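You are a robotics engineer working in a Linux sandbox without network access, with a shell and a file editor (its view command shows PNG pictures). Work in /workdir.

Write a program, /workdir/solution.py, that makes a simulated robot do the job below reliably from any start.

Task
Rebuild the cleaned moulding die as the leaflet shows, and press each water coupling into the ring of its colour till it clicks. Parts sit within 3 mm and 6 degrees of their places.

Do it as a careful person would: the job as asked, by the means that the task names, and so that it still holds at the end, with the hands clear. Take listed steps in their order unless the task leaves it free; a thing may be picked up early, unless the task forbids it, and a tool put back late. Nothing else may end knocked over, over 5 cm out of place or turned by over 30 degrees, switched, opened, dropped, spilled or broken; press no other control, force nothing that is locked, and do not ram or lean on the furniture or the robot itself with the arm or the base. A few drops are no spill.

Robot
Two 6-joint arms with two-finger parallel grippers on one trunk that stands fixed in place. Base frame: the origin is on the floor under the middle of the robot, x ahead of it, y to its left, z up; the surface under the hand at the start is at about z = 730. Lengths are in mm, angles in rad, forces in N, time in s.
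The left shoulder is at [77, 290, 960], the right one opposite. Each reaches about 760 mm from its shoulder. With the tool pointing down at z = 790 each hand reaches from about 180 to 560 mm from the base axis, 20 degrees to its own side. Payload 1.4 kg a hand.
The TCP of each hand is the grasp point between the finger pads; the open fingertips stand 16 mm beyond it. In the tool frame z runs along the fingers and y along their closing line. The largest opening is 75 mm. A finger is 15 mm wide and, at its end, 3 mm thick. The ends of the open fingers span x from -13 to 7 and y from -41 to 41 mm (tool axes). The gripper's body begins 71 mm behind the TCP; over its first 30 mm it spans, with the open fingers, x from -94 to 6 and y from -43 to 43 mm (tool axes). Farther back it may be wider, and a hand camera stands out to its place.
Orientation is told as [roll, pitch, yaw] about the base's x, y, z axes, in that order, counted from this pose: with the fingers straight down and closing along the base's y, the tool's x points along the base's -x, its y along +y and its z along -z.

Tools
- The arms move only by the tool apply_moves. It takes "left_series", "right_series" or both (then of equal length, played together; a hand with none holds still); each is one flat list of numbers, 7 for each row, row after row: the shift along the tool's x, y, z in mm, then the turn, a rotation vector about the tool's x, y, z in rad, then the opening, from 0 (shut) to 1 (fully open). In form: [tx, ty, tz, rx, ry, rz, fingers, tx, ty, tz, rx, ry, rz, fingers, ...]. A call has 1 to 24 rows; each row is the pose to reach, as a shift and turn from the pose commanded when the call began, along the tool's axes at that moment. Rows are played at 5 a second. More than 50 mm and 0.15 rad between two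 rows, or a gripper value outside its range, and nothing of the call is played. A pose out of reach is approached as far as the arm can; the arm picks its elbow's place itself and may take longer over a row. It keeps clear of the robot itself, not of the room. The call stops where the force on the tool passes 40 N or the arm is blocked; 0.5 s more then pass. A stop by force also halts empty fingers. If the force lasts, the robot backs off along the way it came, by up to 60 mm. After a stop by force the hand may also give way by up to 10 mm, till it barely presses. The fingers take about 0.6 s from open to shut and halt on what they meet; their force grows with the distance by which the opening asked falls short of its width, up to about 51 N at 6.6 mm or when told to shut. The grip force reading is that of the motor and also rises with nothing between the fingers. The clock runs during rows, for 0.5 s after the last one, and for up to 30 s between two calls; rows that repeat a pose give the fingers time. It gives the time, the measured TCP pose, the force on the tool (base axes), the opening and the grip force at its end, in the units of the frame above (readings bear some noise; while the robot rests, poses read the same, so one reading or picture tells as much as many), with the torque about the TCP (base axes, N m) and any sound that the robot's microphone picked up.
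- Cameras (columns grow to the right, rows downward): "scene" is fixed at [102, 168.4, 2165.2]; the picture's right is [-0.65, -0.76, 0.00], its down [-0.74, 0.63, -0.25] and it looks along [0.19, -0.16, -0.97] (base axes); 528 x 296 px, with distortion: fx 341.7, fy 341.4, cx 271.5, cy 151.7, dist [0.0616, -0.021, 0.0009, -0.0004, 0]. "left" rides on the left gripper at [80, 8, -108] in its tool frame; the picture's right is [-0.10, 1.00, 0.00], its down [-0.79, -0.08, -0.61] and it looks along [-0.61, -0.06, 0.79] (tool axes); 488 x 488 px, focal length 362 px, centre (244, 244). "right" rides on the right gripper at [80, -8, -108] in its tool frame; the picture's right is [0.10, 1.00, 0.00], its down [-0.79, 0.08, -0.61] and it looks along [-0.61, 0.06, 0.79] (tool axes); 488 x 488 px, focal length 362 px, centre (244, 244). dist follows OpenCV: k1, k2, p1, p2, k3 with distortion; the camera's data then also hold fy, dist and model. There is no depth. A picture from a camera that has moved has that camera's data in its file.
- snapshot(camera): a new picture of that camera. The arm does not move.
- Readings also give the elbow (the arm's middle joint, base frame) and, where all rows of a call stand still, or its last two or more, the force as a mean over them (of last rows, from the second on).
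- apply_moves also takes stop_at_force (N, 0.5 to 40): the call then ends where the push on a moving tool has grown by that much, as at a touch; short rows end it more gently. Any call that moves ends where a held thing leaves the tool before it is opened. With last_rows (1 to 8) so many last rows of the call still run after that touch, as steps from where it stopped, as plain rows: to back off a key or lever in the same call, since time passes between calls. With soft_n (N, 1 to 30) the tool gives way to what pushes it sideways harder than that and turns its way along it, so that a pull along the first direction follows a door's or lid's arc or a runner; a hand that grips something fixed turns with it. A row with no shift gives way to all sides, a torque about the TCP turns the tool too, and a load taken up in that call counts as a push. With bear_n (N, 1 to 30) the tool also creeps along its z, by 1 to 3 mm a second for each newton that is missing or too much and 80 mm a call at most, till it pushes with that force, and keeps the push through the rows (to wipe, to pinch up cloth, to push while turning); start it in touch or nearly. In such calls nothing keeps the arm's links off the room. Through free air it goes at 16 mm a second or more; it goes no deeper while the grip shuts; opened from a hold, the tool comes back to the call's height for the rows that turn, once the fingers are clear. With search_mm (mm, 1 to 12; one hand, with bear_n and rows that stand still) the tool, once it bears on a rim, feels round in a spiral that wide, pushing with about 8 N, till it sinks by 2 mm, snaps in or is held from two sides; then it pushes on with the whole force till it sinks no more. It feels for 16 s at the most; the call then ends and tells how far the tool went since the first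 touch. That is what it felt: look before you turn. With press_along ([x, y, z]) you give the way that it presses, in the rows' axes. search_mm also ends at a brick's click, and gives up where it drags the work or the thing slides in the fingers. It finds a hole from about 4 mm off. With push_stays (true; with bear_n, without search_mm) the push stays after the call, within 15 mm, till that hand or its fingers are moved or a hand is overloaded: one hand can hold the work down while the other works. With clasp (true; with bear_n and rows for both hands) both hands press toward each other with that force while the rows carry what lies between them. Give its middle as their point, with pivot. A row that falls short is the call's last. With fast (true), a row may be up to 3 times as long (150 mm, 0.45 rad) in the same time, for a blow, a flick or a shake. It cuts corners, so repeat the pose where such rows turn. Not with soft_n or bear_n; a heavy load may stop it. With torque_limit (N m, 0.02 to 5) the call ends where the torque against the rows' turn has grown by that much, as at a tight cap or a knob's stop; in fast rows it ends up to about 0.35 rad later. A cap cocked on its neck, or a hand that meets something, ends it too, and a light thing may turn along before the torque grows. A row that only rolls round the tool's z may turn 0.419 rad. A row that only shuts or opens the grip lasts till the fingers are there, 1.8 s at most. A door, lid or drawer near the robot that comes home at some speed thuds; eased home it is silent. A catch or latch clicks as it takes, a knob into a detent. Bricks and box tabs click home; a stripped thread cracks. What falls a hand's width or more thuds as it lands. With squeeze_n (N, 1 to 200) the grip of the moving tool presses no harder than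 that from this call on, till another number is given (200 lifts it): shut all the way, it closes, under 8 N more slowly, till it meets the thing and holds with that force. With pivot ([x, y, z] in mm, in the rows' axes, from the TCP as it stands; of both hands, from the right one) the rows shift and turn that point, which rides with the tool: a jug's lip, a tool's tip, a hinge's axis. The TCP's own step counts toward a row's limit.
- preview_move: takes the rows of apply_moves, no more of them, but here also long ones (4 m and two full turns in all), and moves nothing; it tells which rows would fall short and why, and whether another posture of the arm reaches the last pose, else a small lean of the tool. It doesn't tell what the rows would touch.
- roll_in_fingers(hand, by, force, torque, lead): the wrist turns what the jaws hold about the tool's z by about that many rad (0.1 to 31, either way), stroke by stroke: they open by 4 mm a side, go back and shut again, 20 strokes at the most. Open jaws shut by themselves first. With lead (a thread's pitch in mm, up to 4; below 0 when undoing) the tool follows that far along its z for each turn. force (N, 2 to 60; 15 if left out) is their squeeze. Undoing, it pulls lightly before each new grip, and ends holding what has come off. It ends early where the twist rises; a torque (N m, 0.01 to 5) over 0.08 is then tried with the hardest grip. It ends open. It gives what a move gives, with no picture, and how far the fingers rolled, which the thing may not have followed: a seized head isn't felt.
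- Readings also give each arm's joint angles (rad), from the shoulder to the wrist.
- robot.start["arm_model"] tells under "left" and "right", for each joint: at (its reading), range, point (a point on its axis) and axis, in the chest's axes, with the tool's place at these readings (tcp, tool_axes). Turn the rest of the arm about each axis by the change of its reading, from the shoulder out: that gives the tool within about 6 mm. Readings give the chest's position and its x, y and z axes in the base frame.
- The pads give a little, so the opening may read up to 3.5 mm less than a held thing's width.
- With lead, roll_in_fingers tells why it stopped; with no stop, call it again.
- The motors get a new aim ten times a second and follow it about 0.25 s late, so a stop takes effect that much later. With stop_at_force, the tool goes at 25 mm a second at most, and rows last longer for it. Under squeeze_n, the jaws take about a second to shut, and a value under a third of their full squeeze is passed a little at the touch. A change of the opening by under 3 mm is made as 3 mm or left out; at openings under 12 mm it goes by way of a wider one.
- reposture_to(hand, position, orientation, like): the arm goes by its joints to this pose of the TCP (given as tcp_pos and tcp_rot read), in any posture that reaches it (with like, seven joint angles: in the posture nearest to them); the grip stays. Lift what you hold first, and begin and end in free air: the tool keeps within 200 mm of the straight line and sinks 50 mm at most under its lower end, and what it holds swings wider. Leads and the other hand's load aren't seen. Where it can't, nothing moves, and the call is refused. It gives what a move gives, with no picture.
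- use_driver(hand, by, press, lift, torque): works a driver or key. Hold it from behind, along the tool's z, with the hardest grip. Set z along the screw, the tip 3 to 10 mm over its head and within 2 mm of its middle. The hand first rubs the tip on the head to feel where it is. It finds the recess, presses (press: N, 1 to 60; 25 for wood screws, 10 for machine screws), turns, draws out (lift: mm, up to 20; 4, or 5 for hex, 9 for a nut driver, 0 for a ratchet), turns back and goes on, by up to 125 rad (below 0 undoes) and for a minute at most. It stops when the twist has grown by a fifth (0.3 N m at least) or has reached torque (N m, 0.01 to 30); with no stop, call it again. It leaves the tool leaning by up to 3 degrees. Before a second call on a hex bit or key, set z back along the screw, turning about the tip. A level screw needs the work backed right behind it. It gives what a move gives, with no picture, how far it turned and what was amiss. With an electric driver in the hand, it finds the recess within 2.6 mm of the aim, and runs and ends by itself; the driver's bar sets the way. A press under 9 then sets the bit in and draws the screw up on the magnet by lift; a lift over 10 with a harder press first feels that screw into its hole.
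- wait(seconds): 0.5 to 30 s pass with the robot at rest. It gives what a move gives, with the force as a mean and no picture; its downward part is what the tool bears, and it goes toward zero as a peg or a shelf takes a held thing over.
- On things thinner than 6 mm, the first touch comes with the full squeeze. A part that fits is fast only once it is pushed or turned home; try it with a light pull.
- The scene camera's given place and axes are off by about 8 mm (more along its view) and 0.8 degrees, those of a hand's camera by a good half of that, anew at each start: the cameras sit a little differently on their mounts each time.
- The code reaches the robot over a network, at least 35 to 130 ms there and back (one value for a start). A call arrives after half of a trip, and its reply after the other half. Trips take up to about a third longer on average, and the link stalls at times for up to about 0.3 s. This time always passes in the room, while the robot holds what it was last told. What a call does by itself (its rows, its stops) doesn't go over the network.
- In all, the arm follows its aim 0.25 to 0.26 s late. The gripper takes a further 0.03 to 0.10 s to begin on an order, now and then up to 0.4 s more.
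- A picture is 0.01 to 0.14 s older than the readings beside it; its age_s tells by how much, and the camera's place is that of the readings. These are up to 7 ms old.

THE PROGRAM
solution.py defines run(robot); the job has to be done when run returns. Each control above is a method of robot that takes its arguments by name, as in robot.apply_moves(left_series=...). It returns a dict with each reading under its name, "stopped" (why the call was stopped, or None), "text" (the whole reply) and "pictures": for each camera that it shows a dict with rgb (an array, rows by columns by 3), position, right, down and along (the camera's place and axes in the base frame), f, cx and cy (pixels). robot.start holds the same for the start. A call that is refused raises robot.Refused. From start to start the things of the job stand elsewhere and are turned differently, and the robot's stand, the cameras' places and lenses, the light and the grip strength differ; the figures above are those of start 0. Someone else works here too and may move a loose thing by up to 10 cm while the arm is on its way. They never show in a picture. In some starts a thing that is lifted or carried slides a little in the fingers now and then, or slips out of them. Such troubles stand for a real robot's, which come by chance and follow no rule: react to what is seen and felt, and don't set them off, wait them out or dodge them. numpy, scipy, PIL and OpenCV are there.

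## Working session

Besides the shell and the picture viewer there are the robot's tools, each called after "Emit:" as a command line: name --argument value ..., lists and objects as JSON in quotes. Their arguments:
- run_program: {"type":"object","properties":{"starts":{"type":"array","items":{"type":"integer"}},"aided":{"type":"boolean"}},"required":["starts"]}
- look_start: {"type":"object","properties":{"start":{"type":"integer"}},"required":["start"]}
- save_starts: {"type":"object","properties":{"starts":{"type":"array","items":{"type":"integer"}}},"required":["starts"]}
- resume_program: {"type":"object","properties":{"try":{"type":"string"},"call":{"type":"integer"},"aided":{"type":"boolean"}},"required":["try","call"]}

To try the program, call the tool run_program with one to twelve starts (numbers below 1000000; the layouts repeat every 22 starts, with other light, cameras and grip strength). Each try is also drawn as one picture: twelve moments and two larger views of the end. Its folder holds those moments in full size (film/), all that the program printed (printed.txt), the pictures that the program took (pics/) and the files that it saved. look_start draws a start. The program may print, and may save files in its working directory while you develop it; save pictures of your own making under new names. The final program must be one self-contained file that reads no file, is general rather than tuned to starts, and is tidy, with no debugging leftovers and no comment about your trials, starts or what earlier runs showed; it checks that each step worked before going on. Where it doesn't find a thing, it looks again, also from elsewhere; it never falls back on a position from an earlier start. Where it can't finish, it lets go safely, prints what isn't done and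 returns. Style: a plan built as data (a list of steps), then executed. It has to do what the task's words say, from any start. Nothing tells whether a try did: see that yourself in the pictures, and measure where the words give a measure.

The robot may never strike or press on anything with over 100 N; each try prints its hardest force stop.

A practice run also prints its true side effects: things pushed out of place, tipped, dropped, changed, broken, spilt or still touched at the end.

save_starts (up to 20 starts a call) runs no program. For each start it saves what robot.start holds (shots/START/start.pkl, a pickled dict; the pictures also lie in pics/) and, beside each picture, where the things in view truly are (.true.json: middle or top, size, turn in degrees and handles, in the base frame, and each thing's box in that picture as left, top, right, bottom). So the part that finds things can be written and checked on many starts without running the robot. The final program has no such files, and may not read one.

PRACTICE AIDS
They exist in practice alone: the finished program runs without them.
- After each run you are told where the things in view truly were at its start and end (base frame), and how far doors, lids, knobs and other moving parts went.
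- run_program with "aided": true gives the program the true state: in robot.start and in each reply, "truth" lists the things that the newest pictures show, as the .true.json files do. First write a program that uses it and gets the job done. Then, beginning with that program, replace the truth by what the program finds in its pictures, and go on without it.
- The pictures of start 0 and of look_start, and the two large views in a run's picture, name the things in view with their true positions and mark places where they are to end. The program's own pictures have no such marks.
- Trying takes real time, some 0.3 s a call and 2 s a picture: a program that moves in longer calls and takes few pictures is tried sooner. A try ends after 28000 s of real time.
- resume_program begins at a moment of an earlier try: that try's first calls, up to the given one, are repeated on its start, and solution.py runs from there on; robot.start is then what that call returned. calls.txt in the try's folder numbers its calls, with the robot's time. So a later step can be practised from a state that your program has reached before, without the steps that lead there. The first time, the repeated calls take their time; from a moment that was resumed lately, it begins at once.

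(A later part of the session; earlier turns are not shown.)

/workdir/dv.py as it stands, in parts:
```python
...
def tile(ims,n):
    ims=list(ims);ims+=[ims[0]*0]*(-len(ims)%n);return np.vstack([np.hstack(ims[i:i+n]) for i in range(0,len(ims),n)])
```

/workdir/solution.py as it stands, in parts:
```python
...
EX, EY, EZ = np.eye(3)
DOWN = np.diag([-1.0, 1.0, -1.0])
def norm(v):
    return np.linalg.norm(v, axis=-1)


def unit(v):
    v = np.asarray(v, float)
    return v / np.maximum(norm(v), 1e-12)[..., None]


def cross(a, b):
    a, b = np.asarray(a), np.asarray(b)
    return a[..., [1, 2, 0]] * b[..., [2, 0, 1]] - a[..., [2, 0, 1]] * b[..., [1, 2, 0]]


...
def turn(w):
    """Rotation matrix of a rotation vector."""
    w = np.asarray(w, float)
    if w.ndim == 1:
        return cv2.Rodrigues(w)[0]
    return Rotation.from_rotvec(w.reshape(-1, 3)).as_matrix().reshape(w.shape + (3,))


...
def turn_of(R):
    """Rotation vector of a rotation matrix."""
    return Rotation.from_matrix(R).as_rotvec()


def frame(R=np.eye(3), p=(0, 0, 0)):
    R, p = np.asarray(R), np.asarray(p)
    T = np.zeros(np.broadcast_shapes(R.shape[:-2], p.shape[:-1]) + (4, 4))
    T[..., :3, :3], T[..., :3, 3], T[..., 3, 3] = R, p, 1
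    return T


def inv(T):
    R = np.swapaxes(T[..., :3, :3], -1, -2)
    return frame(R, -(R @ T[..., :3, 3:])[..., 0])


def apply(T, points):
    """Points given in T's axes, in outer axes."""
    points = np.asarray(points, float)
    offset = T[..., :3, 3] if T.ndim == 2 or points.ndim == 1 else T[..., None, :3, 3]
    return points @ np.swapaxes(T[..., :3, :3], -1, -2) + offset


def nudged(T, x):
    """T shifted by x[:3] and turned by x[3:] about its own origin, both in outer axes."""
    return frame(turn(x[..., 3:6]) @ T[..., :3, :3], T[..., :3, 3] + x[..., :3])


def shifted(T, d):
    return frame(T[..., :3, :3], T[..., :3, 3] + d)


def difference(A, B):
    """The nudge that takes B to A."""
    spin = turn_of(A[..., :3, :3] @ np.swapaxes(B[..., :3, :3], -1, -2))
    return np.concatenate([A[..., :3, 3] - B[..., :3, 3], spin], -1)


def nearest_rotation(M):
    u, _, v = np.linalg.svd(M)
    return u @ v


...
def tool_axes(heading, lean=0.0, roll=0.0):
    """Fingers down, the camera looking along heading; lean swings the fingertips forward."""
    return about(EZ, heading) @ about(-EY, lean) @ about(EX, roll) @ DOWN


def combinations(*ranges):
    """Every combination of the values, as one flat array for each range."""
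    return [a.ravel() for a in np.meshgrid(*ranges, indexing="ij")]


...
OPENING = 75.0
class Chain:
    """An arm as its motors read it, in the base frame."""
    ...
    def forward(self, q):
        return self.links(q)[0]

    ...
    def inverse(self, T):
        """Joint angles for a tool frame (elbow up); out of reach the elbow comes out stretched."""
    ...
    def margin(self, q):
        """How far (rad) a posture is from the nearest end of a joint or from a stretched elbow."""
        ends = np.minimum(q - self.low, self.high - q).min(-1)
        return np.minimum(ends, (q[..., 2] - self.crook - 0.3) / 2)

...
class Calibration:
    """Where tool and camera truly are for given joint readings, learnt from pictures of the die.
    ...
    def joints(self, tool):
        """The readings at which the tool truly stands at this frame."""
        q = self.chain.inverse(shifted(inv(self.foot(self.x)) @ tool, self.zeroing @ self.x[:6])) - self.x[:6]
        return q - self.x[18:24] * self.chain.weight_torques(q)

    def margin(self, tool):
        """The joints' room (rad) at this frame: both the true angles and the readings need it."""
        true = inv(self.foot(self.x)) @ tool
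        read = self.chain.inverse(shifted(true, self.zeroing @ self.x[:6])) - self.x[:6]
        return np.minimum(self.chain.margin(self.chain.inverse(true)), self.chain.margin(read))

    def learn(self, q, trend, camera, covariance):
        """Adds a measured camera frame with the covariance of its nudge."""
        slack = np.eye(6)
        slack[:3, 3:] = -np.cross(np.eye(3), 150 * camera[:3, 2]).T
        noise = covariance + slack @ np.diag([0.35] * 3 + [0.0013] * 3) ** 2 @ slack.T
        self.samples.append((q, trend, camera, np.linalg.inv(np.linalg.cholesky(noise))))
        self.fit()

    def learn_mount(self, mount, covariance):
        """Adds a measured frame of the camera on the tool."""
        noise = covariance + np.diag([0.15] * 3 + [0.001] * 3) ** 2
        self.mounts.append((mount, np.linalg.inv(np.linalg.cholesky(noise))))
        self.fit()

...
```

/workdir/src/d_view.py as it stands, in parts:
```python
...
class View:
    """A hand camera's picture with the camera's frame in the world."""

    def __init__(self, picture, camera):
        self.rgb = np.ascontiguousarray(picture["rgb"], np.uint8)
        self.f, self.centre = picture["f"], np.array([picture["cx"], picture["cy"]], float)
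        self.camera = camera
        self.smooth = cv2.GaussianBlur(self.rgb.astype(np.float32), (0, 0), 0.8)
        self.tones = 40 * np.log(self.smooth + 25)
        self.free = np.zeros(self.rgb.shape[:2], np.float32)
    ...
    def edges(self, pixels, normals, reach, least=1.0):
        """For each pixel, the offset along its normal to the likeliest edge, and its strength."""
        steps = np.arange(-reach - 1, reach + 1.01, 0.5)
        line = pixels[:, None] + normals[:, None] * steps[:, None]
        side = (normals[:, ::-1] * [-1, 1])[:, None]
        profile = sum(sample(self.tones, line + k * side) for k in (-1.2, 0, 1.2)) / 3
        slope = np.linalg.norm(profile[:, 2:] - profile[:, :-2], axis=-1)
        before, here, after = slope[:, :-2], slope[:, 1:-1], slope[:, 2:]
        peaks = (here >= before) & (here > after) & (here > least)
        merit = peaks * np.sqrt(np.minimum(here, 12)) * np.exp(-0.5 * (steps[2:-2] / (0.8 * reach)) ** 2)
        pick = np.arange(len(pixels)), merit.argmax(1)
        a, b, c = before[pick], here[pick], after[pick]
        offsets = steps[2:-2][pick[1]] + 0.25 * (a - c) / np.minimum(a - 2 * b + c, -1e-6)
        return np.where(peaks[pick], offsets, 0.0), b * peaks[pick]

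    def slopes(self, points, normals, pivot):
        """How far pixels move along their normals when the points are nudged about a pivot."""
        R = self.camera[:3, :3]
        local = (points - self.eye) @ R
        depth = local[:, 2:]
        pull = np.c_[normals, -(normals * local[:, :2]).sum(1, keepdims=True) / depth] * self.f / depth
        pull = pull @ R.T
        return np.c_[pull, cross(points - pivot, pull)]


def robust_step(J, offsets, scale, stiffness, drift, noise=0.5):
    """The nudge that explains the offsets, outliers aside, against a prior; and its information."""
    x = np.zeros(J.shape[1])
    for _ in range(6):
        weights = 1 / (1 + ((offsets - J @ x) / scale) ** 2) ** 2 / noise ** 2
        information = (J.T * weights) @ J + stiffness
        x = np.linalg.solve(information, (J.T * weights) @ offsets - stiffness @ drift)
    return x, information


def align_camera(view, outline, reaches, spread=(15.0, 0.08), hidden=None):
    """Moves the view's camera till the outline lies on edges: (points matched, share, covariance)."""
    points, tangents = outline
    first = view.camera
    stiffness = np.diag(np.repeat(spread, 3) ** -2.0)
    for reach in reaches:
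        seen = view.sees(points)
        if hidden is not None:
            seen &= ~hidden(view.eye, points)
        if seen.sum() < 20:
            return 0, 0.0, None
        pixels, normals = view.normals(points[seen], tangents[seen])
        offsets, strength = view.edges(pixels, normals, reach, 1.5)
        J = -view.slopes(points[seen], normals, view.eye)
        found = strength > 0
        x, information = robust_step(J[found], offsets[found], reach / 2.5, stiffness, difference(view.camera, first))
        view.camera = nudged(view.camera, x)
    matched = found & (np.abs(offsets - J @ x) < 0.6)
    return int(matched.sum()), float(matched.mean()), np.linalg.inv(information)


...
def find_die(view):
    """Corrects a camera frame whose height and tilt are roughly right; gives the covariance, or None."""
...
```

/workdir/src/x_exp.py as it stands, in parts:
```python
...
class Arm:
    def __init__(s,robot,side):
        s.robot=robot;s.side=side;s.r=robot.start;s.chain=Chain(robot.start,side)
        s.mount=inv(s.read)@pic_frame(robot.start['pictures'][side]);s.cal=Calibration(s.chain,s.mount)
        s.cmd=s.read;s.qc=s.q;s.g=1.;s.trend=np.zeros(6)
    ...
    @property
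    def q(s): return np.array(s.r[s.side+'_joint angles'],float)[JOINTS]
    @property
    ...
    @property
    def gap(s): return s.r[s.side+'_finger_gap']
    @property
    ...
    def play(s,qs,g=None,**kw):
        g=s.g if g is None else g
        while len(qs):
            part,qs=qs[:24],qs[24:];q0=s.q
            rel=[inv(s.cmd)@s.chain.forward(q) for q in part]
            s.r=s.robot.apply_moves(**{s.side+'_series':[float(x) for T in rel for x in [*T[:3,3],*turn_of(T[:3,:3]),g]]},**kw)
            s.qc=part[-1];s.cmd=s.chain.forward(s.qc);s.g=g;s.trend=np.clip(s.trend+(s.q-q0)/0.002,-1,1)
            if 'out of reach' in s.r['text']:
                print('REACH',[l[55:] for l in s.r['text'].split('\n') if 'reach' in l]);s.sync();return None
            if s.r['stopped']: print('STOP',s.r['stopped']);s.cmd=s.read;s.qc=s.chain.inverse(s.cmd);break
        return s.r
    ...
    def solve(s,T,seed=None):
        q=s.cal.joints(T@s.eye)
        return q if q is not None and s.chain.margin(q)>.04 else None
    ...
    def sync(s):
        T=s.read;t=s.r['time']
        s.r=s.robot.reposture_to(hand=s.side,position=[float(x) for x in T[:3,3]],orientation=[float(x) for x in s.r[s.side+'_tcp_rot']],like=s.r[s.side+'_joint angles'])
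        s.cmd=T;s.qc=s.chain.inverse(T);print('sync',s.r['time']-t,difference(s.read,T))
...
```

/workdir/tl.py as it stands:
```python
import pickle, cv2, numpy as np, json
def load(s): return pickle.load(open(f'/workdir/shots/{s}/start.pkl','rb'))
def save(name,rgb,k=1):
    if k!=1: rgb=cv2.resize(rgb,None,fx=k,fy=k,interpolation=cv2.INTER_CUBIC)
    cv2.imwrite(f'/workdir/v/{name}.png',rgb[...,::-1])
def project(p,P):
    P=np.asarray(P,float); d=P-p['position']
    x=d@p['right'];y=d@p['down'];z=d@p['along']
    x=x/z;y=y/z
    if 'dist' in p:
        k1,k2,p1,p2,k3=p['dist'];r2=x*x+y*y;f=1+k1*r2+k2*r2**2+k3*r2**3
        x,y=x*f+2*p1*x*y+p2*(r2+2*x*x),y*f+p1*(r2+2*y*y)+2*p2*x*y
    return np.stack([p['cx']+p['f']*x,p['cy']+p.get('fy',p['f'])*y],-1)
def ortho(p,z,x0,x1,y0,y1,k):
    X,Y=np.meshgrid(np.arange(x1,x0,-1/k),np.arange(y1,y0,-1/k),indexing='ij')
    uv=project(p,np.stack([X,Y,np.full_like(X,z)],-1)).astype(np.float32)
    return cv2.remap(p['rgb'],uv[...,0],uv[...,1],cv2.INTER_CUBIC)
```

View /workdir/v/o.png

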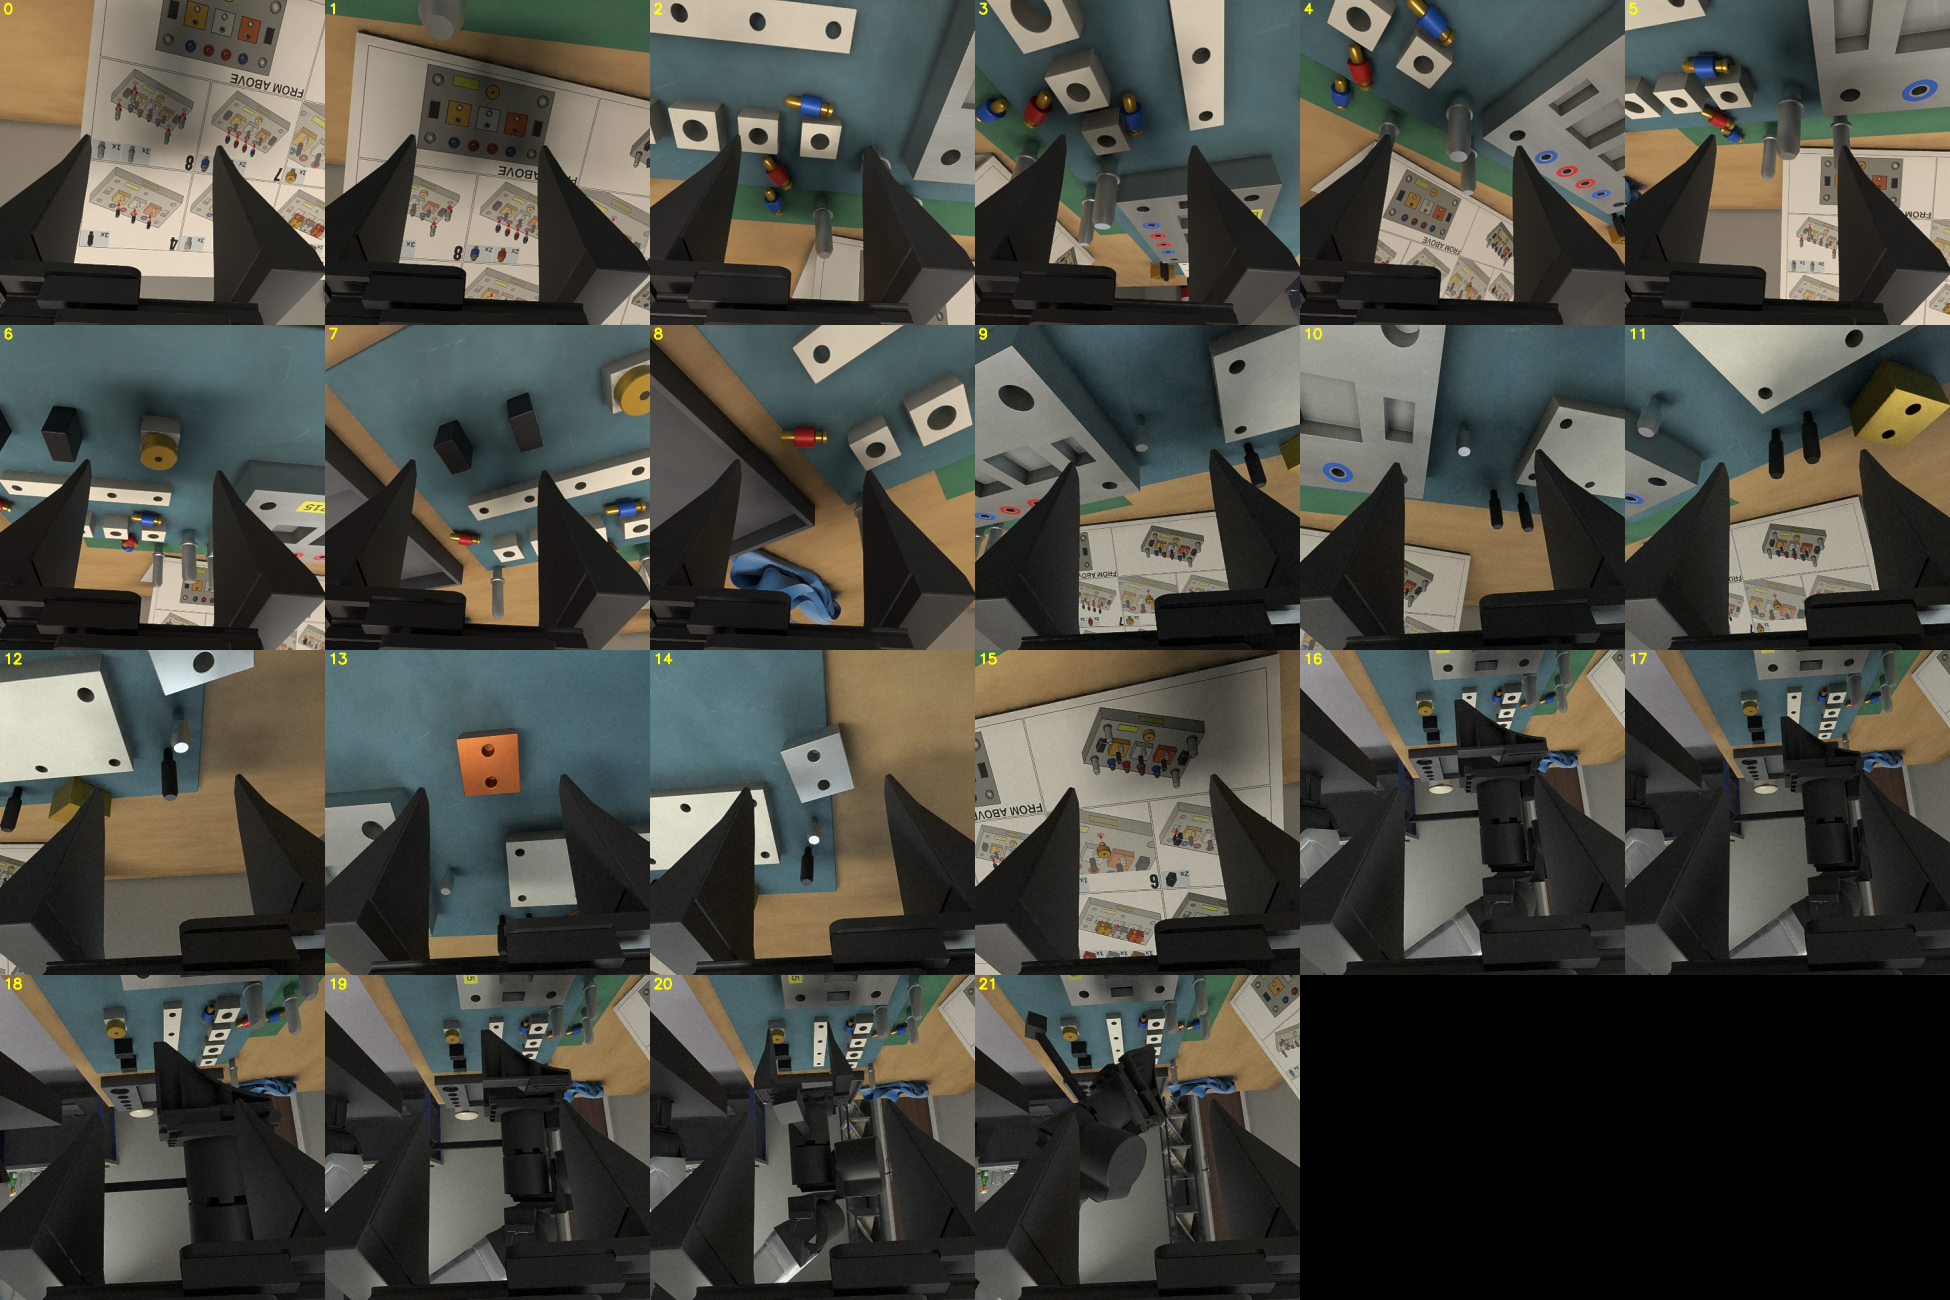

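```bash
cd /workdir && git init -q 2>/dev/null; rm src/c_board.py src/x_exp.py src/d_view.py; cat > src/c_solids.py <<'E'


# ------------------------------------------------------------------- shapes
# A shape's origin is its middle and its z points up when it is fitted.
# An outline is a pair of arrays: points on edges, and the edges' directions there.

def rectangle(x, y, z, length, width, pitch=5.0):
    points, tangents = [], []
    for along, across, a, b in ((EX, EY, length, width), (EY, EX, width, length)):
        n = max(3, int(a / pitch))
        t = ((np.arange(n) + 0.5) / n - 0.5) * (a - 2)
        for sign in (-1, 1):
            points.append([x, y, z] + t[:, None] * along + sign * b / 2 * across)
            tangents.append(np.tile(along, (n, 1)))
    return np.vstack(points), np.vstack(tangents)


def circle(x, y, z, r, n=16):
    a = np.arange(n) * 2 * np.pi / n
    return np.c_[x + r * np.cos(a), y + r * np.sin(a), z + 0 * a], np.c_[-np.sin(a), np.cos(a), 0 * a]


def line(a, b, pitch):
    a, b = np.asarray(a, float), np.asarray(b, float)
    n = max(1, round(norm(b - a) / pitch))
    return a + (np.arange(n)[:, None] + 0.5) / n * (b - a), np.tile(unit(b - a), (n, 1))


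def joined(outlines):
    return tuple(np.concatenate(column) for column in zip(*outlines))


def steps(low, high, pitch):
    return np.linspace(low, high, max(2, int(np.ceil(abs(high - low) / pitch)) + 1))


class Box:
    """A block; holes are (x, y, radius) in its top."""

    def __init__(self, size, colour, holes=()):
        self.half, self.colour, self.holes = np.array(size) / 2, colour, holes
        self.height, self.reach = size[2], norm(self.half)
        self.corners = np.column_stack(combinations(*[(-h, h) for h in self.half]))
        pitch = max(3.0, max(size) / 25)
        edges = [line(a, b, pitch) for a in self.corners for b in self.corners if (a == b).sum() == 2 and (a <= b).all()]
        self.edges = joined(edges + [circle(x, y, self.half[2], r, 12) for x, y, r in holes])

    def distance(self, points):
        beyond = np.abs(points) - self.half
        return norm(np.maximum(beyond, 0)) + np.minimum(beyond.max(-1), 0)

    def span(self, origins, rays, shrink=0.0):
        """Where rays enter and leave the block, in multiples of their length."""
        rays = np.where(np.abs(rays) < 1e-9, 1e-9, rays)
        a, b = (shrink - self.half - origins) / rays, (self.half - shrink - origins) / rays
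        return np.minimum(a, b).max(-1), np.maximum(a, b).min(-1)

    def hides(self, eye, points):
        enter, leave = self.span(points, eye - points, 0.1)
        return (enter < leave) & (leave > 0) & (enter < 1)

    def outline(self, eye):
        points, tangents = self.edges
        seen = ~self.hides(eye, points)
        return points[seen], tangents[seen]

    def skin(self, pitch):
        faces = []
        for i in range(3):
            ranges = [(-h, h) if j == i else steps(-h, h, pitch) for j, h in enumerate(self.half)]
            faces.append(np.column_stack(combinations(*ranges)))
        return np.vstack(faces)


class Turned:
    """A round part; its profile lists (height, radius, colour from there on) from the bottom up."""

    def __init__(self, profile, bore=0.0):
        self.height = profile[-1][0]
        self.z = np.array([p[0] for p in profile]) - self.height / 2 + 1e-6 * np.arange(len(profile))
        self.r = np.array([p[1] for p in profile], float)
        self.colours = [p[2] for p in profile[:-1]]
        self.reach = np.hypot(self.z, self.r).max()
        self.half = np.array([self.r.max(), self.r.max(), self.height / 2])
        rims = [circle(0, 0, z, r, int(8 + 1.6 * r)) for z, r in zip(self.z, self.r)]
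        self.edges = joined(rims + [circle(0, 0, z, bore, 10) for z in self.z[[0, -1]] if bore])
        flanks = [line([r0, 0, z0], [r1, 0, z1], 2.0)
                  for z0, z1, r0, r1 in zip(self.z, self.z[1:], self.r, self.r[1:]) if z1 - z0 > 1.5]
        self.flanks = joined(flanks)
        self.corners = joined([circle(0, 0, z, r, 32) for z, r in zip(self.z, self.r)])[0]

    def radius(self, z):
        return np.interp(z, self.z, self.r)

    def distance(self, points):
        ends = np.abs(points[..., 2]) - self.height / 2
        return np.maximum(norm(points[..., :2]) - self.radius(points[..., 2]), ends)

    def hides(self, eye, points):
        rays = unit(eye - points)
        middle = -(points * rays).sum(-1)
        room = self.reach ** 2 + middle ** 2 - (points ** 2).sum(-1)
        near = (room > 0) & (middle > -np.sqrt(np.abs(room)))
        root = np.sqrt(room[near])
        first, last = np.maximum(middle[near] - root, 0), middle[near] + root
        along = first[:, None] + (last - first)[:, None] * np.linspace(0.1, 1, 20) ** 1.5
        hidden = np.zeros(len(points), bool)
        hidden[near] = (self.distance(points[near, None] + along[..., None] * rays[near, None]) < -0.15).any(1)
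        return hidden

    def outline(self, eye):
        (r, _, z), (dr, _, dz) = self.flanks[0].T, self.flanks[1].T
        cosine = (r + dr / dz * (eye[2] - z)) / max(norm(eye[:2]), 1e-6)
        pieces, grazed = [self.edges], np.abs(cosine) < 0.98
        for sign in (-1, 1):
            angle = np.arctan2(eye[1], eye[0]) + sign * np.arccos(np.clip(cosine, -1, 1))
            c, s = np.cos(angle), np.sin(angle)
            pieces.append((np.c_[r * c, r * s, z][grazed], np.c_[dr * c, dr * s, dz][grazed]))
        points, tangents = joined(pieces)
        seen = ~self.hides(eye, points)
        return points[seen], tangents[seen]

    def skin(self, pitch):
        path = np.c_[np.r_[0, self.r, 0], self.z[[0, *range(len(self.z)), -1]]]
        rings = np.vstack([a + steps(0, 1, pitch / norm(b - a))[:, None] * (b - a) for a, b in zip(path, path[1:])])
        return np.vstack([circle(0, 0, z, r, int(2 * np.pi * r / pitch) + 3)[0] for r, z in rings])


class Thing:
    """A shape at a place in the world."""

    def __init__(self, shape, pose, name=""):
        self.shape, self.pose, self.name = shape, pose, name

    @property
    def middle(self):
        return self.pose[:3, 3]

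    def distance(self, points):
        return self.shape.distance(apply(inv(self.pose), points))

    def hides(self, eye, points):
        back = inv(self.pose)
        return self.shape.hides(apply(back, eye), apply(back, points))

    def outline(self, eye):
        points, tangents = self.shape.outline(apply(inv(self.pose), eye))
        return apply(self.pose, points), tangents @ self.pose[:3, :3].T


class Heights:
    """How high things stand, seen from above in cells of a millimetre."""

    CORNER, SIZE = np.array([-340, -720]), np.array([780, 1440])

    def __init__(self, cells):
        self.cells = cells

    @classmethod
    def index(cls, points):
        cell = np.clip(np.rint(points[..., :2] - cls.CORNER).astype(int), 0, cls.SIZE - 1)
        return cell[..., 0], cell[..., 1]

    def at(self, points):
        return self.cells[self.index(points)]

    def plus(self, things):
        cells = self.cells.copy()
        for thing in things:
            if isinstance(thing.shape, Turned):
                points = apply(thing.pose, thing.shape.skin(0.7))
                np.maximum.at(cells, self.index(points), points[:, 2])
                continue
            corners = np.rint(apply(thing.pose, thing.shape.corners))
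            x, y = combinations(*[np.arange(c.min(), c.max() + 1) for c in corners.T[:2]])
            points = np.c_[x, y, 0 * x]
            enter, leave = thing.shape.span(apply(inv(thing.pose), points), thing.pose[2, :3], -0.01)
            np.maximum.at(cells, self.index(points[enter < leave]), leave[enter < leave])
        return Heights(cells)

    def grown(self, radius):
        size = 2 * radius + 1
        kernel = cv2.getStructuringElement(cv2.MORPH_ELLIPSE if radius < 8 else cv2.MORPH_RECT, (size, size))
        return Heights(cv2.dilate(self.cells, kernel))

    def headroom(self, points):
        """How far the lowest of each set of points is above what stands under it."""
        return (points[..., 2] - self.at(points)).min(-1)
E
cat > src/d_bench.py <<'E'


# ------------------------------------------------------- the die and its bench
# The world frame is the die's: origin in the middle of its top, x towards the rings, z up.

BENCH_HEIGHT = 730.0
MAT, TABLE = -35.0, -43.0
RINGS = [("blue", 58, 60), ("red", 58, 20), ("red", 58, -20), ("blue", 58, -60)]
LABEL = (-61, -54)


def standing(shape, x, y, z, name=""):
    return Thing(shape, frame(p=[x, y, z + shape.height / 2]), name)


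DIE = standing(Box((160, 260, 35), "grey"), 0, 0, MAT)
BOARD = standing(Box((320, 840, 8), "mat"), -30, 0, TABLE)


def die_outline(filled=()):
    """The edges on the die's top, but for those of the places that are filled."""
    marks = [((0, y), rectangle(0, y, 0, 45, 45)) for y in (-60, 0, 60)]
    marks += [((0, y), rectangle(0, y, 0, 33, 19, 4)) for y in (-108, 108)]
    marks += [((x, y), circle(x, y, 0, 9.3 if x < 0 < y else 7.2)) for x in (-56, 56) for y in (-108, 108)]
    marks += [((-54, 0), circle(-54, 0, 0, 6.3))]
    free = [edge for at, edge in marks if all(norm(np.subtract(at, f[:2])) > 8 for f in filled)]
    rings = [circle(x + 0.2, y, 0, 11.25, 20) for _, x, y in RINGS]
    return joined([rectangle(0, 0, 0, 160, 260), rectangle(*LABEL, 0, 18, 48)] + rings + free)
E
cat > src/e_hand.py <<'E'


# ------------------------------------------------------------------ the hand
# In tool axes; y is counted outwards from the pad.

FINGER_EDGE = np.array([[6.7, 24.1, -54.3], [6.7, 6.9, -13.4], [6.7, 3.7, 4.7], [6.7, 2.0, 13.6], [5.5, -0.2, 14.1],
                        [-4.6, -0.25, 14.0], [-17.8, -0.05, 0.4], [-31.0, 0.2, -19.1], [-42.0, 0.0, -44.3]])
FINGER_TIP, FINGER_FRONT = 15.5, 7.0


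def finger_back(z):
    """How far the blade of a finger spreads away from the camera."""
    return np.interp(z, [-44, -39, -28, 0, FINGER_TIP], [-95, -70, -50, -19, -4.5])


def finger_points():
    points = []
    for z in (FINGER_TIP, 12, 8, 3, -3, -10, -18, -28, -39, -44, -55):
        thickness = np.interp(z, [-54, -13, 0, FINGER_TIP], [25, 7.5, 5.2, 3])
        for x in steps(finger_back(z), FINGER_FRONT, 4 if z > 0 else 8):
            points += [[x, y, z] for y in steps(0, thickness, 9)]
    return np.array(points)


FINGER = finger_points()
PALM = np.column_stack(combinations(steps(-104, 14, 12), steps(-55, 55, 11), [-58]))
WRIST = np.column_stack(combinations([-110, -44, 22], [-65, 0, 65], [-110, -180, -250]))


def both_fingers(points, gap):
    return [(points + [0, gap / 2, 0]) * [1, side, 1] for side in (-1, 1)]


def hand_points(gap, mount):
    """Points on the outside of the hand and its camera."""
    camera = apply(mount, np.column_stack(combinations([-16, 0, 16], [-16, 0, 16], [4, -28])))
    stalk = np.column_stack(combinations(steps(10, 80, 12), [-12, 12], [-118]))
    return np.vstack(both_fingers(FINGER, gap) + [PALM, WRIST, camera, stalk])


def finger_outline():
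    edge = joined([line(a, b, 1.5) for a, b in zip(FINGER_EDGE, FINGER_EDGE[1:])])
    points, tangents = (column[edge[0][:, 2] > -36] for column in edge)
    return np.vstack(both_fingers(points, OPENING)), np.vstack(both_fingers(tangents, 0))


def hand_cover(gap, front_only):
    """Patches, in tool axes, that together cover what the hand hides from its camera.

    Only the fingers' fronts can hide a part that is between them.
    """
    front = [[FINGER_FRONT, 0, z] for z in (14.3, -54)]
    tip, root = np.vstack([FINGER_EDGE[1:5], front]), np.vstack([FINGER_EDGE[:2], front[1], [7, 0, -13.4]])
    base = [[7, 26, -54], [7, 26, -75], [7, 0, -75], [7, 0, -54], [-20, 0, -75]]
    patches = [tip, root] + ([] if front_only else [np.vstack([FINGER_EDGE[4:], [[-42, 0, -70]], front]), base])
    rail = np.column_stack(combinations([-20, 14], [-70, 70], [-64, -85]))
    return [side for patch in patches for side in both_fingers(np.array(patch), gap)] + [rail]
E
cat > src/f_view.py <<'E'


# ----------------------------------------------------------------- pictures

def picture_frame(picture):
    axes = np.c_[picture["right"], picture["down"], picture["along"]]
    return frame(nearest_rotation(axes), picture["position"])


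def sample(image, pixels):
    pixels = np.asarray(pixels, np.float32)
    flat = pixels.reshape(-1, 2)
    count = len(flat)
    grid = np.concatenate([flat, np.zeros((-count % 512 or 512, 2), np.float32)]).reshape(-1, 512, 2)
    values = cv2.remap(image, grid, None, cv2.INTER_LINEAR)
    return values.reshape((-1,) + image.shape[2:])[:count].reshape(pixels.shape[:-1] + image.shape[2:])


class Lens:
    """A hand camera's optics, and which of its pixels the hand leaves free."""

    def __init__(self, picture):
        self.f, self.centre = picture["f"], np.array([picture["cx"], picture["cy"]], float)
        self.size = np.shape(picture["rgb"])[:2]

    def project(self, local):
        return self.centre + self.f * local[..., :2] / np.maximum(local[..., 2:], 1.0)

    def free(self, mount, gap, front_only=False):
        mask = np.zeros(self.size, np.uint8)
        mask[3:-3, 3:-3] = 1
        for patch in hand_cover(gap, front_only):
            pixels = np.clip(self.project(apply(inv(mount), patch)), -3000, 3000)
            cv2.fillConvexPoly(mask, cv2.convexHull(np.rint(pixels).astype(np.int32)), 0)
        return cv2.erode(mask, np.ones((3, 3) if front_only else (7, 7), np.uint8)).astype(np.float32)


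class View:
    """A hand camera's picture with the camera's frame in the world."""

    def __init__(self, rgb, lens, camera, free):
        self.rgb, self.lens, self.camera, self.free = rgb, lens, camera, free
        self.smooth = cv2.GaussianBlur(np.asarray(rgb, np.float32), (0, 0), 0.8)
        self.tones = 40 * np.log(self.smooth + 25)

    @property
    def eye(self):
        return self.camera[:3, 3]

    def project(self, points, camera=None):
        camera = self.camera if camera is None else camera
        return self.lens.project((points - camera[:3, 3]) @ camera[:3, :3])

    def rays(self, pixels):
        flat = (np.asarray(pixels, float) - self.lens.centre) / self.lens.f
        return unit(np.concatenate([flat, np.ones_like(flat[..., :1])], -1)) @ self.camera[:3, :3].T

    def ground(self, pixels, z):
        rays = self.rays(pixels)
        return self.eye + rays * ((z - self.eye[2]) / np.minimum(rays[..., 2], -1e-3))[..., None]

    def sees(self, points, blockers=()):
        seen = sample(self.free, self.project(points)) > 0.99
        for thing in blockers:
            seen[seen] = ~thing.hides(self.eye, points[seen])
        return seen

    def normals(self, points, tangents):
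        pixels = self.project(points)
        along = unit(self.project(points + 0.1 * tangents) - pixels)
        return pixels, np.c_[along[:, 1], -along[:, 0]]

    def edges(self, pixels, normals, reach, least=1.0):
        """For each pixel, the offset along its normal to the likeliest edge, and its strength."""
        offsets = np.arange(-reach - 1, reach + 1.01, 0.5)
        across = pixels[:, None] + normals[:, None] * offsets[:, None]
        side = (normals[:, ::-1] * [-1, 1])[:, None]
        profile = sample(self.tones, [across + k * side for k in (-1.2, 0, 1.2)]).mean(0)
        slope = norm(profile[:, 2:] - profile[:, :-2])
        before, here, after = slope[:, :-2], slope[:, 1:-1], slope[:, 2:]
        peaks = (here >= before) & (here > after) & (here > least)
        merit = peaks * np.sqrt(np.minimum(here, 12)) * np.exp(-0.5 * (offsets[2:-2] / (0.8 * reach)) ** 2)
        pick = np.arange(len(pixels)), merit.argmax(1)
        a, b, c = before[pick], here[pick], after[pick]
        found = offsets[2:-2][pick[1]] + 0.25 * (a - c) / np.minimum(a - 2 * b + c, -1e-6)
        return np.where(peaks[pick], found, 0.0), b * peaks[pick]

    def slopes(self, points, normals, pivot):
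        """How far pixels move along their normals when the points are nudged about a pivot."""
        R = self.camera[:3, :3]
        local = (points - self.eye) @ R
        depth = local[:, 2:]
        pull = np.c_[normals, -(normals * local[:, :2]).sum(1, keepdims=True) / depth] * self.lens.f / depth
        pull = pull @ R.T
        return np.c_[pull, cross(points - pivot, pull)]


def robust_step(J, offsets, scale, stiffness, drift, noise=0.5):
    """The nudge that explains the offsets, outliers aside, against a prior; and its information."""
    x = np.zeros(J.shape[1])
    for _ in range(6):
        weights = 1 / (1 + ((offsets - J @ x) / scale) ** 2) ** 2 / noise ** 2
        information = (J.T * weights) @ J + stiffness
        x = np.linalg.solve(information, (J.T * weights) @ offsets - stiffness @ drift)
    return x, information


def align_camera(view, outline, reaches, spread=(15.0, 0.08), blockers=()):
    """Moves the view's camera till the outline lies on edges: (points matched, share, covariance)."""
    points, tangents = outline
    first = view.camera
    stiffness = np.diag(np.repeat(spread, 3) ** -2.0)
    for reach in reaches:
        seen = view.sees(points, blockers)
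        if seen.sum() < 20:
            return 0, 0.0, None
        pixels, normals = view.normals(points[seen], tangents[seen])
        offsets, strength = view.edges(pixels, normals, reach, 1.5)
        J = -view.slopes(points[seen], normals, view.eye)
        found = strength > 0
        x, information = robust_step(J[found], offsets[found], reach / 2.5, stiffness, difference(view.camera, first))
        view.camera = nudged(view.camera, x)
    matched = found & (np.abs(offsets - J @ x) < 0.6)
    return int(matched.sum()), float(matched.mean()), np.linalg.inv(information)


E
sed -n '/^def colour_spots/,$p' old/src1/d_view.py >> src/f_view.py
cat > src/h_arm.py <<'E'


# -------------------------------------------------------------- moving an arm

ROWS_PER_CALL = 24
TREMBLE = 0.018 * np.array([0.6, 1, -1, 1, 1, 1])      # rad, a little more than the joints stick


class Trouble(Exception):
    """A step did not go as planned."""


class Arm:
    """One arm, moved in world coordinates through its calibration."""

    def __init__(self, robot, side, base):
        self.robot, self.side, self.sign = robot, side, 1 if side == "left" else -1
        self.reply, self.chain = robot.start, Chain(robot.start, side)
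        picture = robot.start["pictures"][side]
        self.lens = Lens(picture)
        self.cal = Calibration(self.chain, inv(self.read) @ picture_frame(picture), base)
        self.command, self.bias, self.trend = self.q, np.zeros(6), np.zeros(6)
        self.opening = OPENING

    def reading(self, name):
        return np.array(self.reply[f"{self.side}_{name}"], float)

    @property
    def read(self):
        return frame(Rotation.from_euler("xyz", self.reading("tcp_rot")).as_matrix() @ DOWN, self.reading("tcp_pos"))

    @property
    def q(self):
        return self.chain.inverse(self.read)

    @property
    def gap(self):
        return float(self.reading("finger_gap"))

    @property
    def tool(self):
        return self.cal.tool(self.q, self.trend)

    @property
    def aim(self):
        """Where the tool was last told to be."""
        return self.cal.tool(self.command - self.bias)

    @property
    def foot(self):
        return apply(self.cal.foot(self.cal.x), self.chain.shoulder)

    def radial(self, point):
        return np.arctan2(*(point - self.foot).T[1::-1])

    def rows(self, postures, opening):
        moves = inv(self.chain.forward(self.command)) @ self.chain.forward(postures)
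        table = np.c_[moves[:, :3, 3], turn_of(moves[:, :3, :3]), np.full(len(moves), opening / OPENING)]
        return {f"{self.side}_series": table.ravel().tolist()}

    def allows(self, tools):
        """Whether the robot would go through these frames without meeting itself."""
        text = self.robot.preview_move(**self.rows(self.cal.joints(np.array(tools)), self.opening))["text"]
        return "fall short" not in text

    def play(self, postures, **options):
        """Commands joint postures, one a row; gives the replies' text."""
        postures, text = np.asarray(postures), ""
        for first in range(0, len(postures), ROWS_PER_CALL):
            part, before = postures[first:first + ROWS_PER_CALL], self.q
            self.reply = self.robot.apply_moves(**self.rows(part, self.opening), **options)
            self.command, text = part[-1], text + self.reply["text"]
            self.trend = np.clip(self.trend + (self.q - before) / 0.003, -1, 1)
            if self.reply["stopped"]:
                self.command = self.q
                raise Trouble(f"the {self.side} arm {self.reply['stopped']}")
            if "out of reach" in self.reply["text"]:
                self.resync()
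                raise Trouble(f"the {self.side} arm fell short")
        return text

    def resync(self):
        """Makes the commanded pose the measured one."""
        self.reply = self.robot.reposture_to(
            hand=self.side, position=self.reading("tcp_pos").tolist(), orientation=self.reading("tcp_rot").tolist(),
            like=self.reading("joint angles").tolist())
        self.command = self.q

    def way(self, start, end, pace):
        """Postures along a line in joint space, at most pace mm apart."""
        ends = self.chain.forward(np.linspace(start, end, 9))
        moves = difference(ends[1:], ends[:-1])
        count = 8 * max(norm(moves[:, :3]).max() / pace, norm(moves[:, 3:]).max() / min(0.13, pace / 120))
        return np.linspace(start, end, int(max(count, np.abs(end - start).max() / 0.13)) + 2)[1:]

    def follow(self, tools, pace=40.0, rest=2, **options):
        """Moves through frames, resting for some rows at each."""
        postures = [self.command]
        for q in self.cal.joints(np.array(tools)) + self.bias:
            postures += [*self.way(postures[-1], q, pace)] + [q] * rest
        return self.play(postures[1:], **options)

    def slide(self, tool, pace=6.0, rest=1, **options):
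        """Moves along a straight line."""
        start = self.aim
        move = difference(tool, start)
        count = int(max(norm(move[:3]) / pace, norm(move[3:]) / 0.05)) + 1
        shares = np.minimum(np.arange(1, count + rest + 1) / count, 1)[:, None]
        return self.play(self.cal.joints(nudged(start, shares * move)) + self.bias, **options)

    def tremble(self, tool):
        """Comes to rest at a frame with a dying shake, which frees the joints from their friction."""
        q = self.cal.joints(tool)
        swings = np.repeat(np.linspace(1, 0, 10) * (-1.0) ** np.arange(10), 2)
        self.play(q + self.bias + swings[:, None] * TREMBLE)
        self.trend = np.zeros(6)

    def grip(self, opening, rows=5, **options):
        self.opening = float(np.clip(opening, 0, OPENING))
        return self.play([self.command] * rows, **options)

    def look(self):
        picture = self.robot.snapshot(camera=self.side)["pictures"][self.side]
        mount = self.cal.mount()
        return View(picture["rgb"], self.lens, self.tool @ mount, self.lens.free(mount, self.gap))

    def can_reach(self, tools, least=0.05):
        """Whether the joints have room at these frames and the hand is clear of the robot's trunk."""
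        points = apply(inv(self.cal.base) @ tools, [[0, 0, 0], [95, 0, -115], [-100, 0, -50], [-44, 0, -240]])
        clear = (points[..., 0] > [170, 85, 85, 130]) & (norm(points[..., :2] - self.chain.shoulder[:2]) > 100)
        return (self.cal.margin(tools) > least) & clear.all(-1)

    def route(self, tool, heights, load=np.zeros((0, 3))):
        """Frames to pass on the way to a frame: up, across and down, no higher than needed."""
        start, points = self.aim, np.vstack([hand_points(max(self.opening, self.gap), self.cal.mount()), load])
        middle = frame(tool_axes(self.radial(tool[:3, 3]), 0.15), self.foot + 330 * unit(tool[:3, 3] * [1, 1, 0] - self.foot * [1, 1, 0]))
        for level in (-20, 5, 30, 55, 80, 105, 130, 160):
            up, over = (shifted(T, max(level - T[2, 3], 0) * EZ) for T in (start, tool))
            middle[2, 3] = max(level, 100)
            for across in ([up, over], [up, middle, over]):
                corners = self.cal.joints(np.array(across))
                passed = self.cal.tool(np.vstack([np.linspace(a, b, 40) for a, b in zip(corners, corners[1:])]))
                if self.can_reach(passed[1:], 0.0).all() and heights.headroom(apply(passed, points)).min() > 12:
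                    frames = [start, *across, tool]
                    return [b for a, b in zip(frames, frames[1:]) if np.abs(a - b).max() > 1e-6]
        return None
E
cat > src/i_look.py <<'E'


# ---------------------------------------------------------- where to look from

def viewpoints(arm, targets, distances, heights, leans=(-0.25, 0.0, 0.25, 0.5), rolls=(0.0,), room=25):
    """Tool frames in reach and clear of things that put one of the targets before the fingertips."""
    targets = np.atleast_2d(targets)
    index, distance, yaw, lean, roll = combinations(np.arange(len(targets)), distances, np.linspace(-1.5, 1.5, 9), leans, rolls)
    axes, mount = tool_axes(arm.radial(targets[index]) + yaw, lean, roll), arm.cal.mount()
    spot = mount[:3, 3] + distance[:, None] * (mount[:3, :3] @ unit([0, -0.28, 1]))
    tools = frame(axes, targets[index] - (axes @ spot[..., None])[..., 0])
    tools = tools[arm.can_reach(tools, 0.1)]
    return tools[heights.headroom(apply(tools, hand_points(OPENING, mount)[::3])) > room]


def sight(arm, tools, points, heights):
    """For each frame and point: how sharply the camera would see it, and from which direction."""
    cameras = tools @ arm.cal.mount()
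    local = apply(inv(cameras), points)
    rays = cameras[:, None, :3, 3] - points
    sharp = sample(arm.lens.free(arm.cal.mount(), OPENING), arm.lens.project(local * [1.08, 1.08, 1])) * (local[..., 2] > 60)
    rays, distance = unit(rays), norm(rays)
    for along in (6, 14, 24, 36, 50, 70, 95):
        passing = points + along * rays
        sharp = sharp * (passing[..., 2] > heights.at(passing))
    return sharp * np.clip(rays[..., 2] * 2.5 - 0.5, 0, 1) * 250 / np.maximum(distance, 200), rays


def tour(arm, tools, points, heights, count, earlier=()):
    """Yields frames, one after the other, that add most to seeing the points from many sides."""
    sharp, rays = sight(arm, tools, points, heights)
    worth = sharp.copy()

    def discount(seen, directions):
        alike = np.exp(((rays * directions).sum(-1) - 1) / 0.09)
        worth[:] *= 1 - np.minimum(seen, 1) * (0.35 + 0.6 * alike)

    for view in earlier:
        discount(view.sees(points) * 250 / norm(view.eye - points), unit(view.eye - points))
    for _ in range(min(count, len(tools))):
        travel = np.abs(arm.cal.joints(tools) - arm.command).max(1)
        best = np.argmax(worth.sum(1) * (1 - 0.06 * travel))
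        yield tools[best]
        discount(sharp[best], rays[best])
        worth[best] = 0
E
cat > survey_run.py <<'E'
import pickle,time
np.set_printoptions(precision=2,suppress=True,linewidth=170)
def unknown_heights():
    x=Heights.CORNER[0]+np.arange(Heights.SIZE[0])[:,None];y=Heights.CORNER[1]+np.arange(Heights.SIZE[1])
    return Heights(np.maximum(50,np.minimum(TABLE+(x-115)*1.96,230)*(np.abs(y)<330)).astype(np.float32))
def go(arm,T,H):
    r=arm.route(T,H)
    if r is None or not arm.allows(r): print('no route',r is None,T[:3,3]);return False
    arm.follow(r);return True
def run(robot):
    t0=time.time();base=frame(p=[-428,-20,-773]);arms=[Arm(robot,s,base) for s in ('left','right')];views=[];truth={}
    snap=robot.snapshot
    def spy(**k):
        r=snap(**k)
        for t in r.get('truth') or []: truth[t['name']+str([round(x/4) for x in t['centre']])]=t
        return r
    class R:
        def __getattr__(s,n): return spy if n=='snapshot' else getattr(robot,n)
    H=unknown_heights();floor=Heights(np.full(Heights.SIZE,TABLE,np.float32)).plus([BOARD,DIE])
    for a in arms:
        a.robot=R();a.cal.base=base;mine=[]
        def keep(v,tag):
            v.tag=tag;v.q=a.q;v.trend=a.trend;v.side=a.side;v.gap=a.gap;mine.append(v);views.append(v)
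        for i,(d,yaw,lean,roll) in enumerate([(400,.3,.3,0),(300,1.1,.1,.25),(280,.5,.55,0),(290,-.8,.1,-.3),(270,-.5,.5,.3),(280,.2,-.15,0),(280,1.,.3,-.35)]):
            t=np.array([0,15*a.sign,0.]);C=viewpoints(a,t,[d-40,d,d+40],H,np.arange(-.2,.7,.1),[roll*a.sign],40 if i==0 else 25)
            want=tool_axes(a.radial(t)+yaw*a.sign,lean,roll*a.sign)
            cost=norm(turn_of(C[:,:3,:3]@want.T))+np.abs(norm((C@a.cal.mount())[:,:3,3]-t)-d)/200
            if not any(go(a,T,H) for T in C[np.argsort(cost)[:4]]): continue
            v=a.look();c0=v.camera;cov=find_die(v);keep(v,'die')
            if cov is None: print('nodie',a.side,i);continue
            if not any(b.cal.samples for b in arms):
                d=v.camera@inv(c0);g=v.ground([244,150],0);y=turn_of(d[:3,:3])[2];base=frame(turn(EZ*y),g*[1,1,0])@frame(p=-apply(inv(d),g)*[1,1,0])@base;a.cal.base=base
            a.cal.learn(a.q,a.trend,v.camera,cov)
        m=a.cal.mount();f=View(np.mean([v.rgb for v in mine],0),a.lens,m,np.ones(a.lens.size,np.float32));n,sh,cov=align_camera(f,finger_outline(),(8,5,3,2,2),(3,.01))
        a.cal.learn_mount(f.camera,cov);print(a.side,a.cal.x[:6],'fingers',n,round(sh,2),difference(f.camera,m)[:3],difference(f.camera,a.cal.mount())[:3])
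        base=a.cal.foot(a.cal.x) 
        x,y=combinations(np.arange(-220,215,30),np.arange(-30,520,30)*a.sign);P=np.c_[x,y,0*x];P[:,2]=floor.at(P)+10;P=P[(np.abs(x)>80)|(np.abs(y)>130)]
        C=viewpoints(a,P[::7],[270,340],H)
        for T in tour(a,C,P,floor,12):
            if go(a,T,H): keep(a.look(),'survey')
        go(a,frame(tool_axes(0.5*a.sign,.1),apply(base,[280,470*a.sign,930])),H)
    A={a.side:a for a in arms}
    pickle.dump(dict(views=[dict(rgb=v.rgb,camera=A[v.side].cal.tool(v.q,v.trend)@A[v.side].cal.mount(),mount=A[v.side].cal.mount(),side=v.side,tag=v.tag,gap=v.gap,fit=v.camera) for v in views],truth=list(truth.values()),cal={a.side:(a.cal.base,a.cal.x,a.cal.nominal) for a in arms},start=dict(robot.start)),open('survey.pkl','wb'))
    print('t',round(time.time()-t0),len(truth))
E
cat src/[a-w]_*.py survey_run.py > solution.py; python3 -c "
exec(open('/workdir/solution.py').read());print(len(hand_points(30,np.eye(4))))"
```

```text
720
```

Emit:
run_program --starts '[0]' --aided true

```text
start 0: the program ran to its end; ended at 133 s after 118 calls; force stops 0; side effects: none; picture: runs/009_start0/film.png
truly, at the start (base frame, mm): copper insert middle [328.0, 180.0, 753.0], turned -90.0 degrees; short core pin middle [446.0, 126.0, 754.0], turned 155.0 degrees; tall core pin middle [486.0, 362.0, 761.0], turned 138.0 degrees; steel insert middle [387.0, 381.0, 753.0], turned 103.0 degrees; tall core pin middle [523.0, 176.0, 761.0], turned -25.0 degrees; brass insert middle [541.0, 267.0, 753.0], turned 38.0 degrees; tall core pin middle [522.0, 208.0, 761.0], turned 151.0 degrees; thick guide pillar middle [507.0, -189.0, 774.0], turned -173.0 degrees; guide pillar middle [546.0, -145.0, 774.0], turned -105.0 degrees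; guide pillar middle [576.0, -227.0, 766.0], turned -102.0 degrees; guide pillar middle [550.0, -429.0, 774.0], turned 8.0 degrees; lock block middle [323.0, -320.0, 753.0], turned -90.0 degrees; lock block middle [323.0, -380.0, 753.0], turned -90.0 degrees; sprue bush middle [323.0, -245.0, 754.0], turned -90.0 degrees; blue water coupling middle [576.0, -279.0, 739.0], turned -47.0 degrees; red water coupling middle [532.0, -275.0, 747.0], turned 126.0 degrees
truly, at the end (base frame, mm): copper insert middle [328.0, 180.0, 753.0], turned -90.0 degrees; short core pin middle [446.0, 126.0, 754.0], turned 155.0 degrees; steel insert middle [387.0, 381.0, 753.0], turned 103.0 degrees; tall core pin middle [523.0, 176.0, 761.0], turned -25.0 degrees; brass insert middle [541.0, 267.0, 753.0], turned 38.0 degrees; tall core pin middle [522.0, 208.0, 761.0], turned 151.0 degrees; thick guide pillar middle [507.0, -189.0, 774.0], turned -173.0 degrees; guide pillar middle [546.0, -145.0, 774.0], turned -105.0 degrees; guide pillar middle [576.0, -227.0, 766.0], turned -102.0 degrees; guide pillar middle [550.0, -429.0, 774.0], turned 8.0 degrees; lock block middle [323.0, -320.0, 753.0], turned -90.0 degrees; lock block middle [323.0, -380.0, 753.0], turned -90.0 degrees; sprue bush middle [323.0, -245.0, 754.0], turned -90.0 degrees; blue water coupling middle [576.0, -279.0, 739.0], turned -47.0 degrees; red water coupling middle [532.0, -275.0, 747.0], turned 126.0 degrees; red water coupling middle [453.0, -435.0, 746.0], turned -35.0 degrees
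left [-0.01  0.01 -0.    0.03  0.01 -0.04] fingers 151 0.89 [-0.13  0.28  0.86] [-0.06  0.03  0.03]
right [ 0.   -0.01  0.01  0.17 -0.04 -0.03] fingers 155 0.91 [-0.43 -0.43 -1.03] [ 0.02 -0.07  0.05]
t 100 23
```

```bash
cd /workdir && cat > dv.py <<'E'
import glob as _g
for _f in sorted(_g.glob('/workdir/src/[a-w]_*.py')): exec(compile(open(_f).read(),_f,'exec'))
import pickle,tl,time,sys
from tl import save
np.set_printoptions(precision=3,suppress=True,linewidth=170)
def proj(T,P,f=361.6): d=apply(inv(T),P);return 244+f*d[...,:2]/d[...,2:]
def tile(ims,n):
    ims=list(ims);ims+=[ims[0]*0]*(-len(ims)%n);return np.vstack([np.hstack(ims[i:i+n]) for i in range(0,len(ims),n)])
def survey_of(s):
    S=pickle.load(open(sorted(_g.glob(f'/workdir/runs/*_start{s}/survey.pkl'))[-1],'rb'));V=[]
    for v in S['views']:
        lens=Lens(S['start']['pictures'][v['side']]);w=View(v['rgb'],lens,v['camera'],lens.free(v['mount'],v['gap']));w.side=v['side'];w.tag=v['tag'];V.append(w)
    die=[t for t in S['truth'] if t['name']=='die plate'][0]['centre']
    for t in S['truth']: t['p']=np.array(t['centre'],float)-[die[0],die[1],773]
    return S,V
def mosaic(V,z,x0,x1,y0,y1,k,how='median'):
    X,Y=np.meshgrid(np.arange(x1,x0,-1/k),np.arange(y1,y0,-1/k),indexing='ij');P=np.stack([X,Y,0*X+z],-1);A=[]
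    for v in V:
        px=v.project(P).astype(np.float32);im=cv2.remap(v.rgb,px,None,cv2.INTER_LINEAR).astype(np.float32);im[(cv2.remap(v.free,px,None,cv2.INTER_LINEAR)<.99)|(unit(v.eye-P)[...,2]<.55)]=np.nan;A.append(im)
    import warnings;warnings.simplefilter('ignore')
    A=np.array(A);return np.nan_to_num(np.nanmedian(A,0) if how=='median' else np.nanmean(A,0)).astype(np.uint8),np.isfinite(A[...,0]).sum(0)
E
cat > /tmp/a.py <<'E'
exec(open('dv.py').read())
S,V=survey_of(0);ims=[]
for i,v in enumerate(V):
    if v.tag!='survey': continue
    im=v.rgb.copy();im[...,0]=np.where(v.free>0,im[...,0],im[...,0]//2+70);cv2.putText(im,f"{i}",(5,20),0,.7,(255,255,0),2);ims.append(cv2.resize(im,(300,300),interpolation=cv2.INTER_AREA))
m,n=mosaic(V,MAT,-260,260,-600,600,1.5)
save('o',np.vstack([tile(ims,6),m]));print(S['truth'][0],n[::60,::90],sep='\n')
E
python3 /tmp/a.py
```

```text
Still running in the background as job /tmp/bash_jobs.1000/afc4b46815c3 (pid 2283).
```

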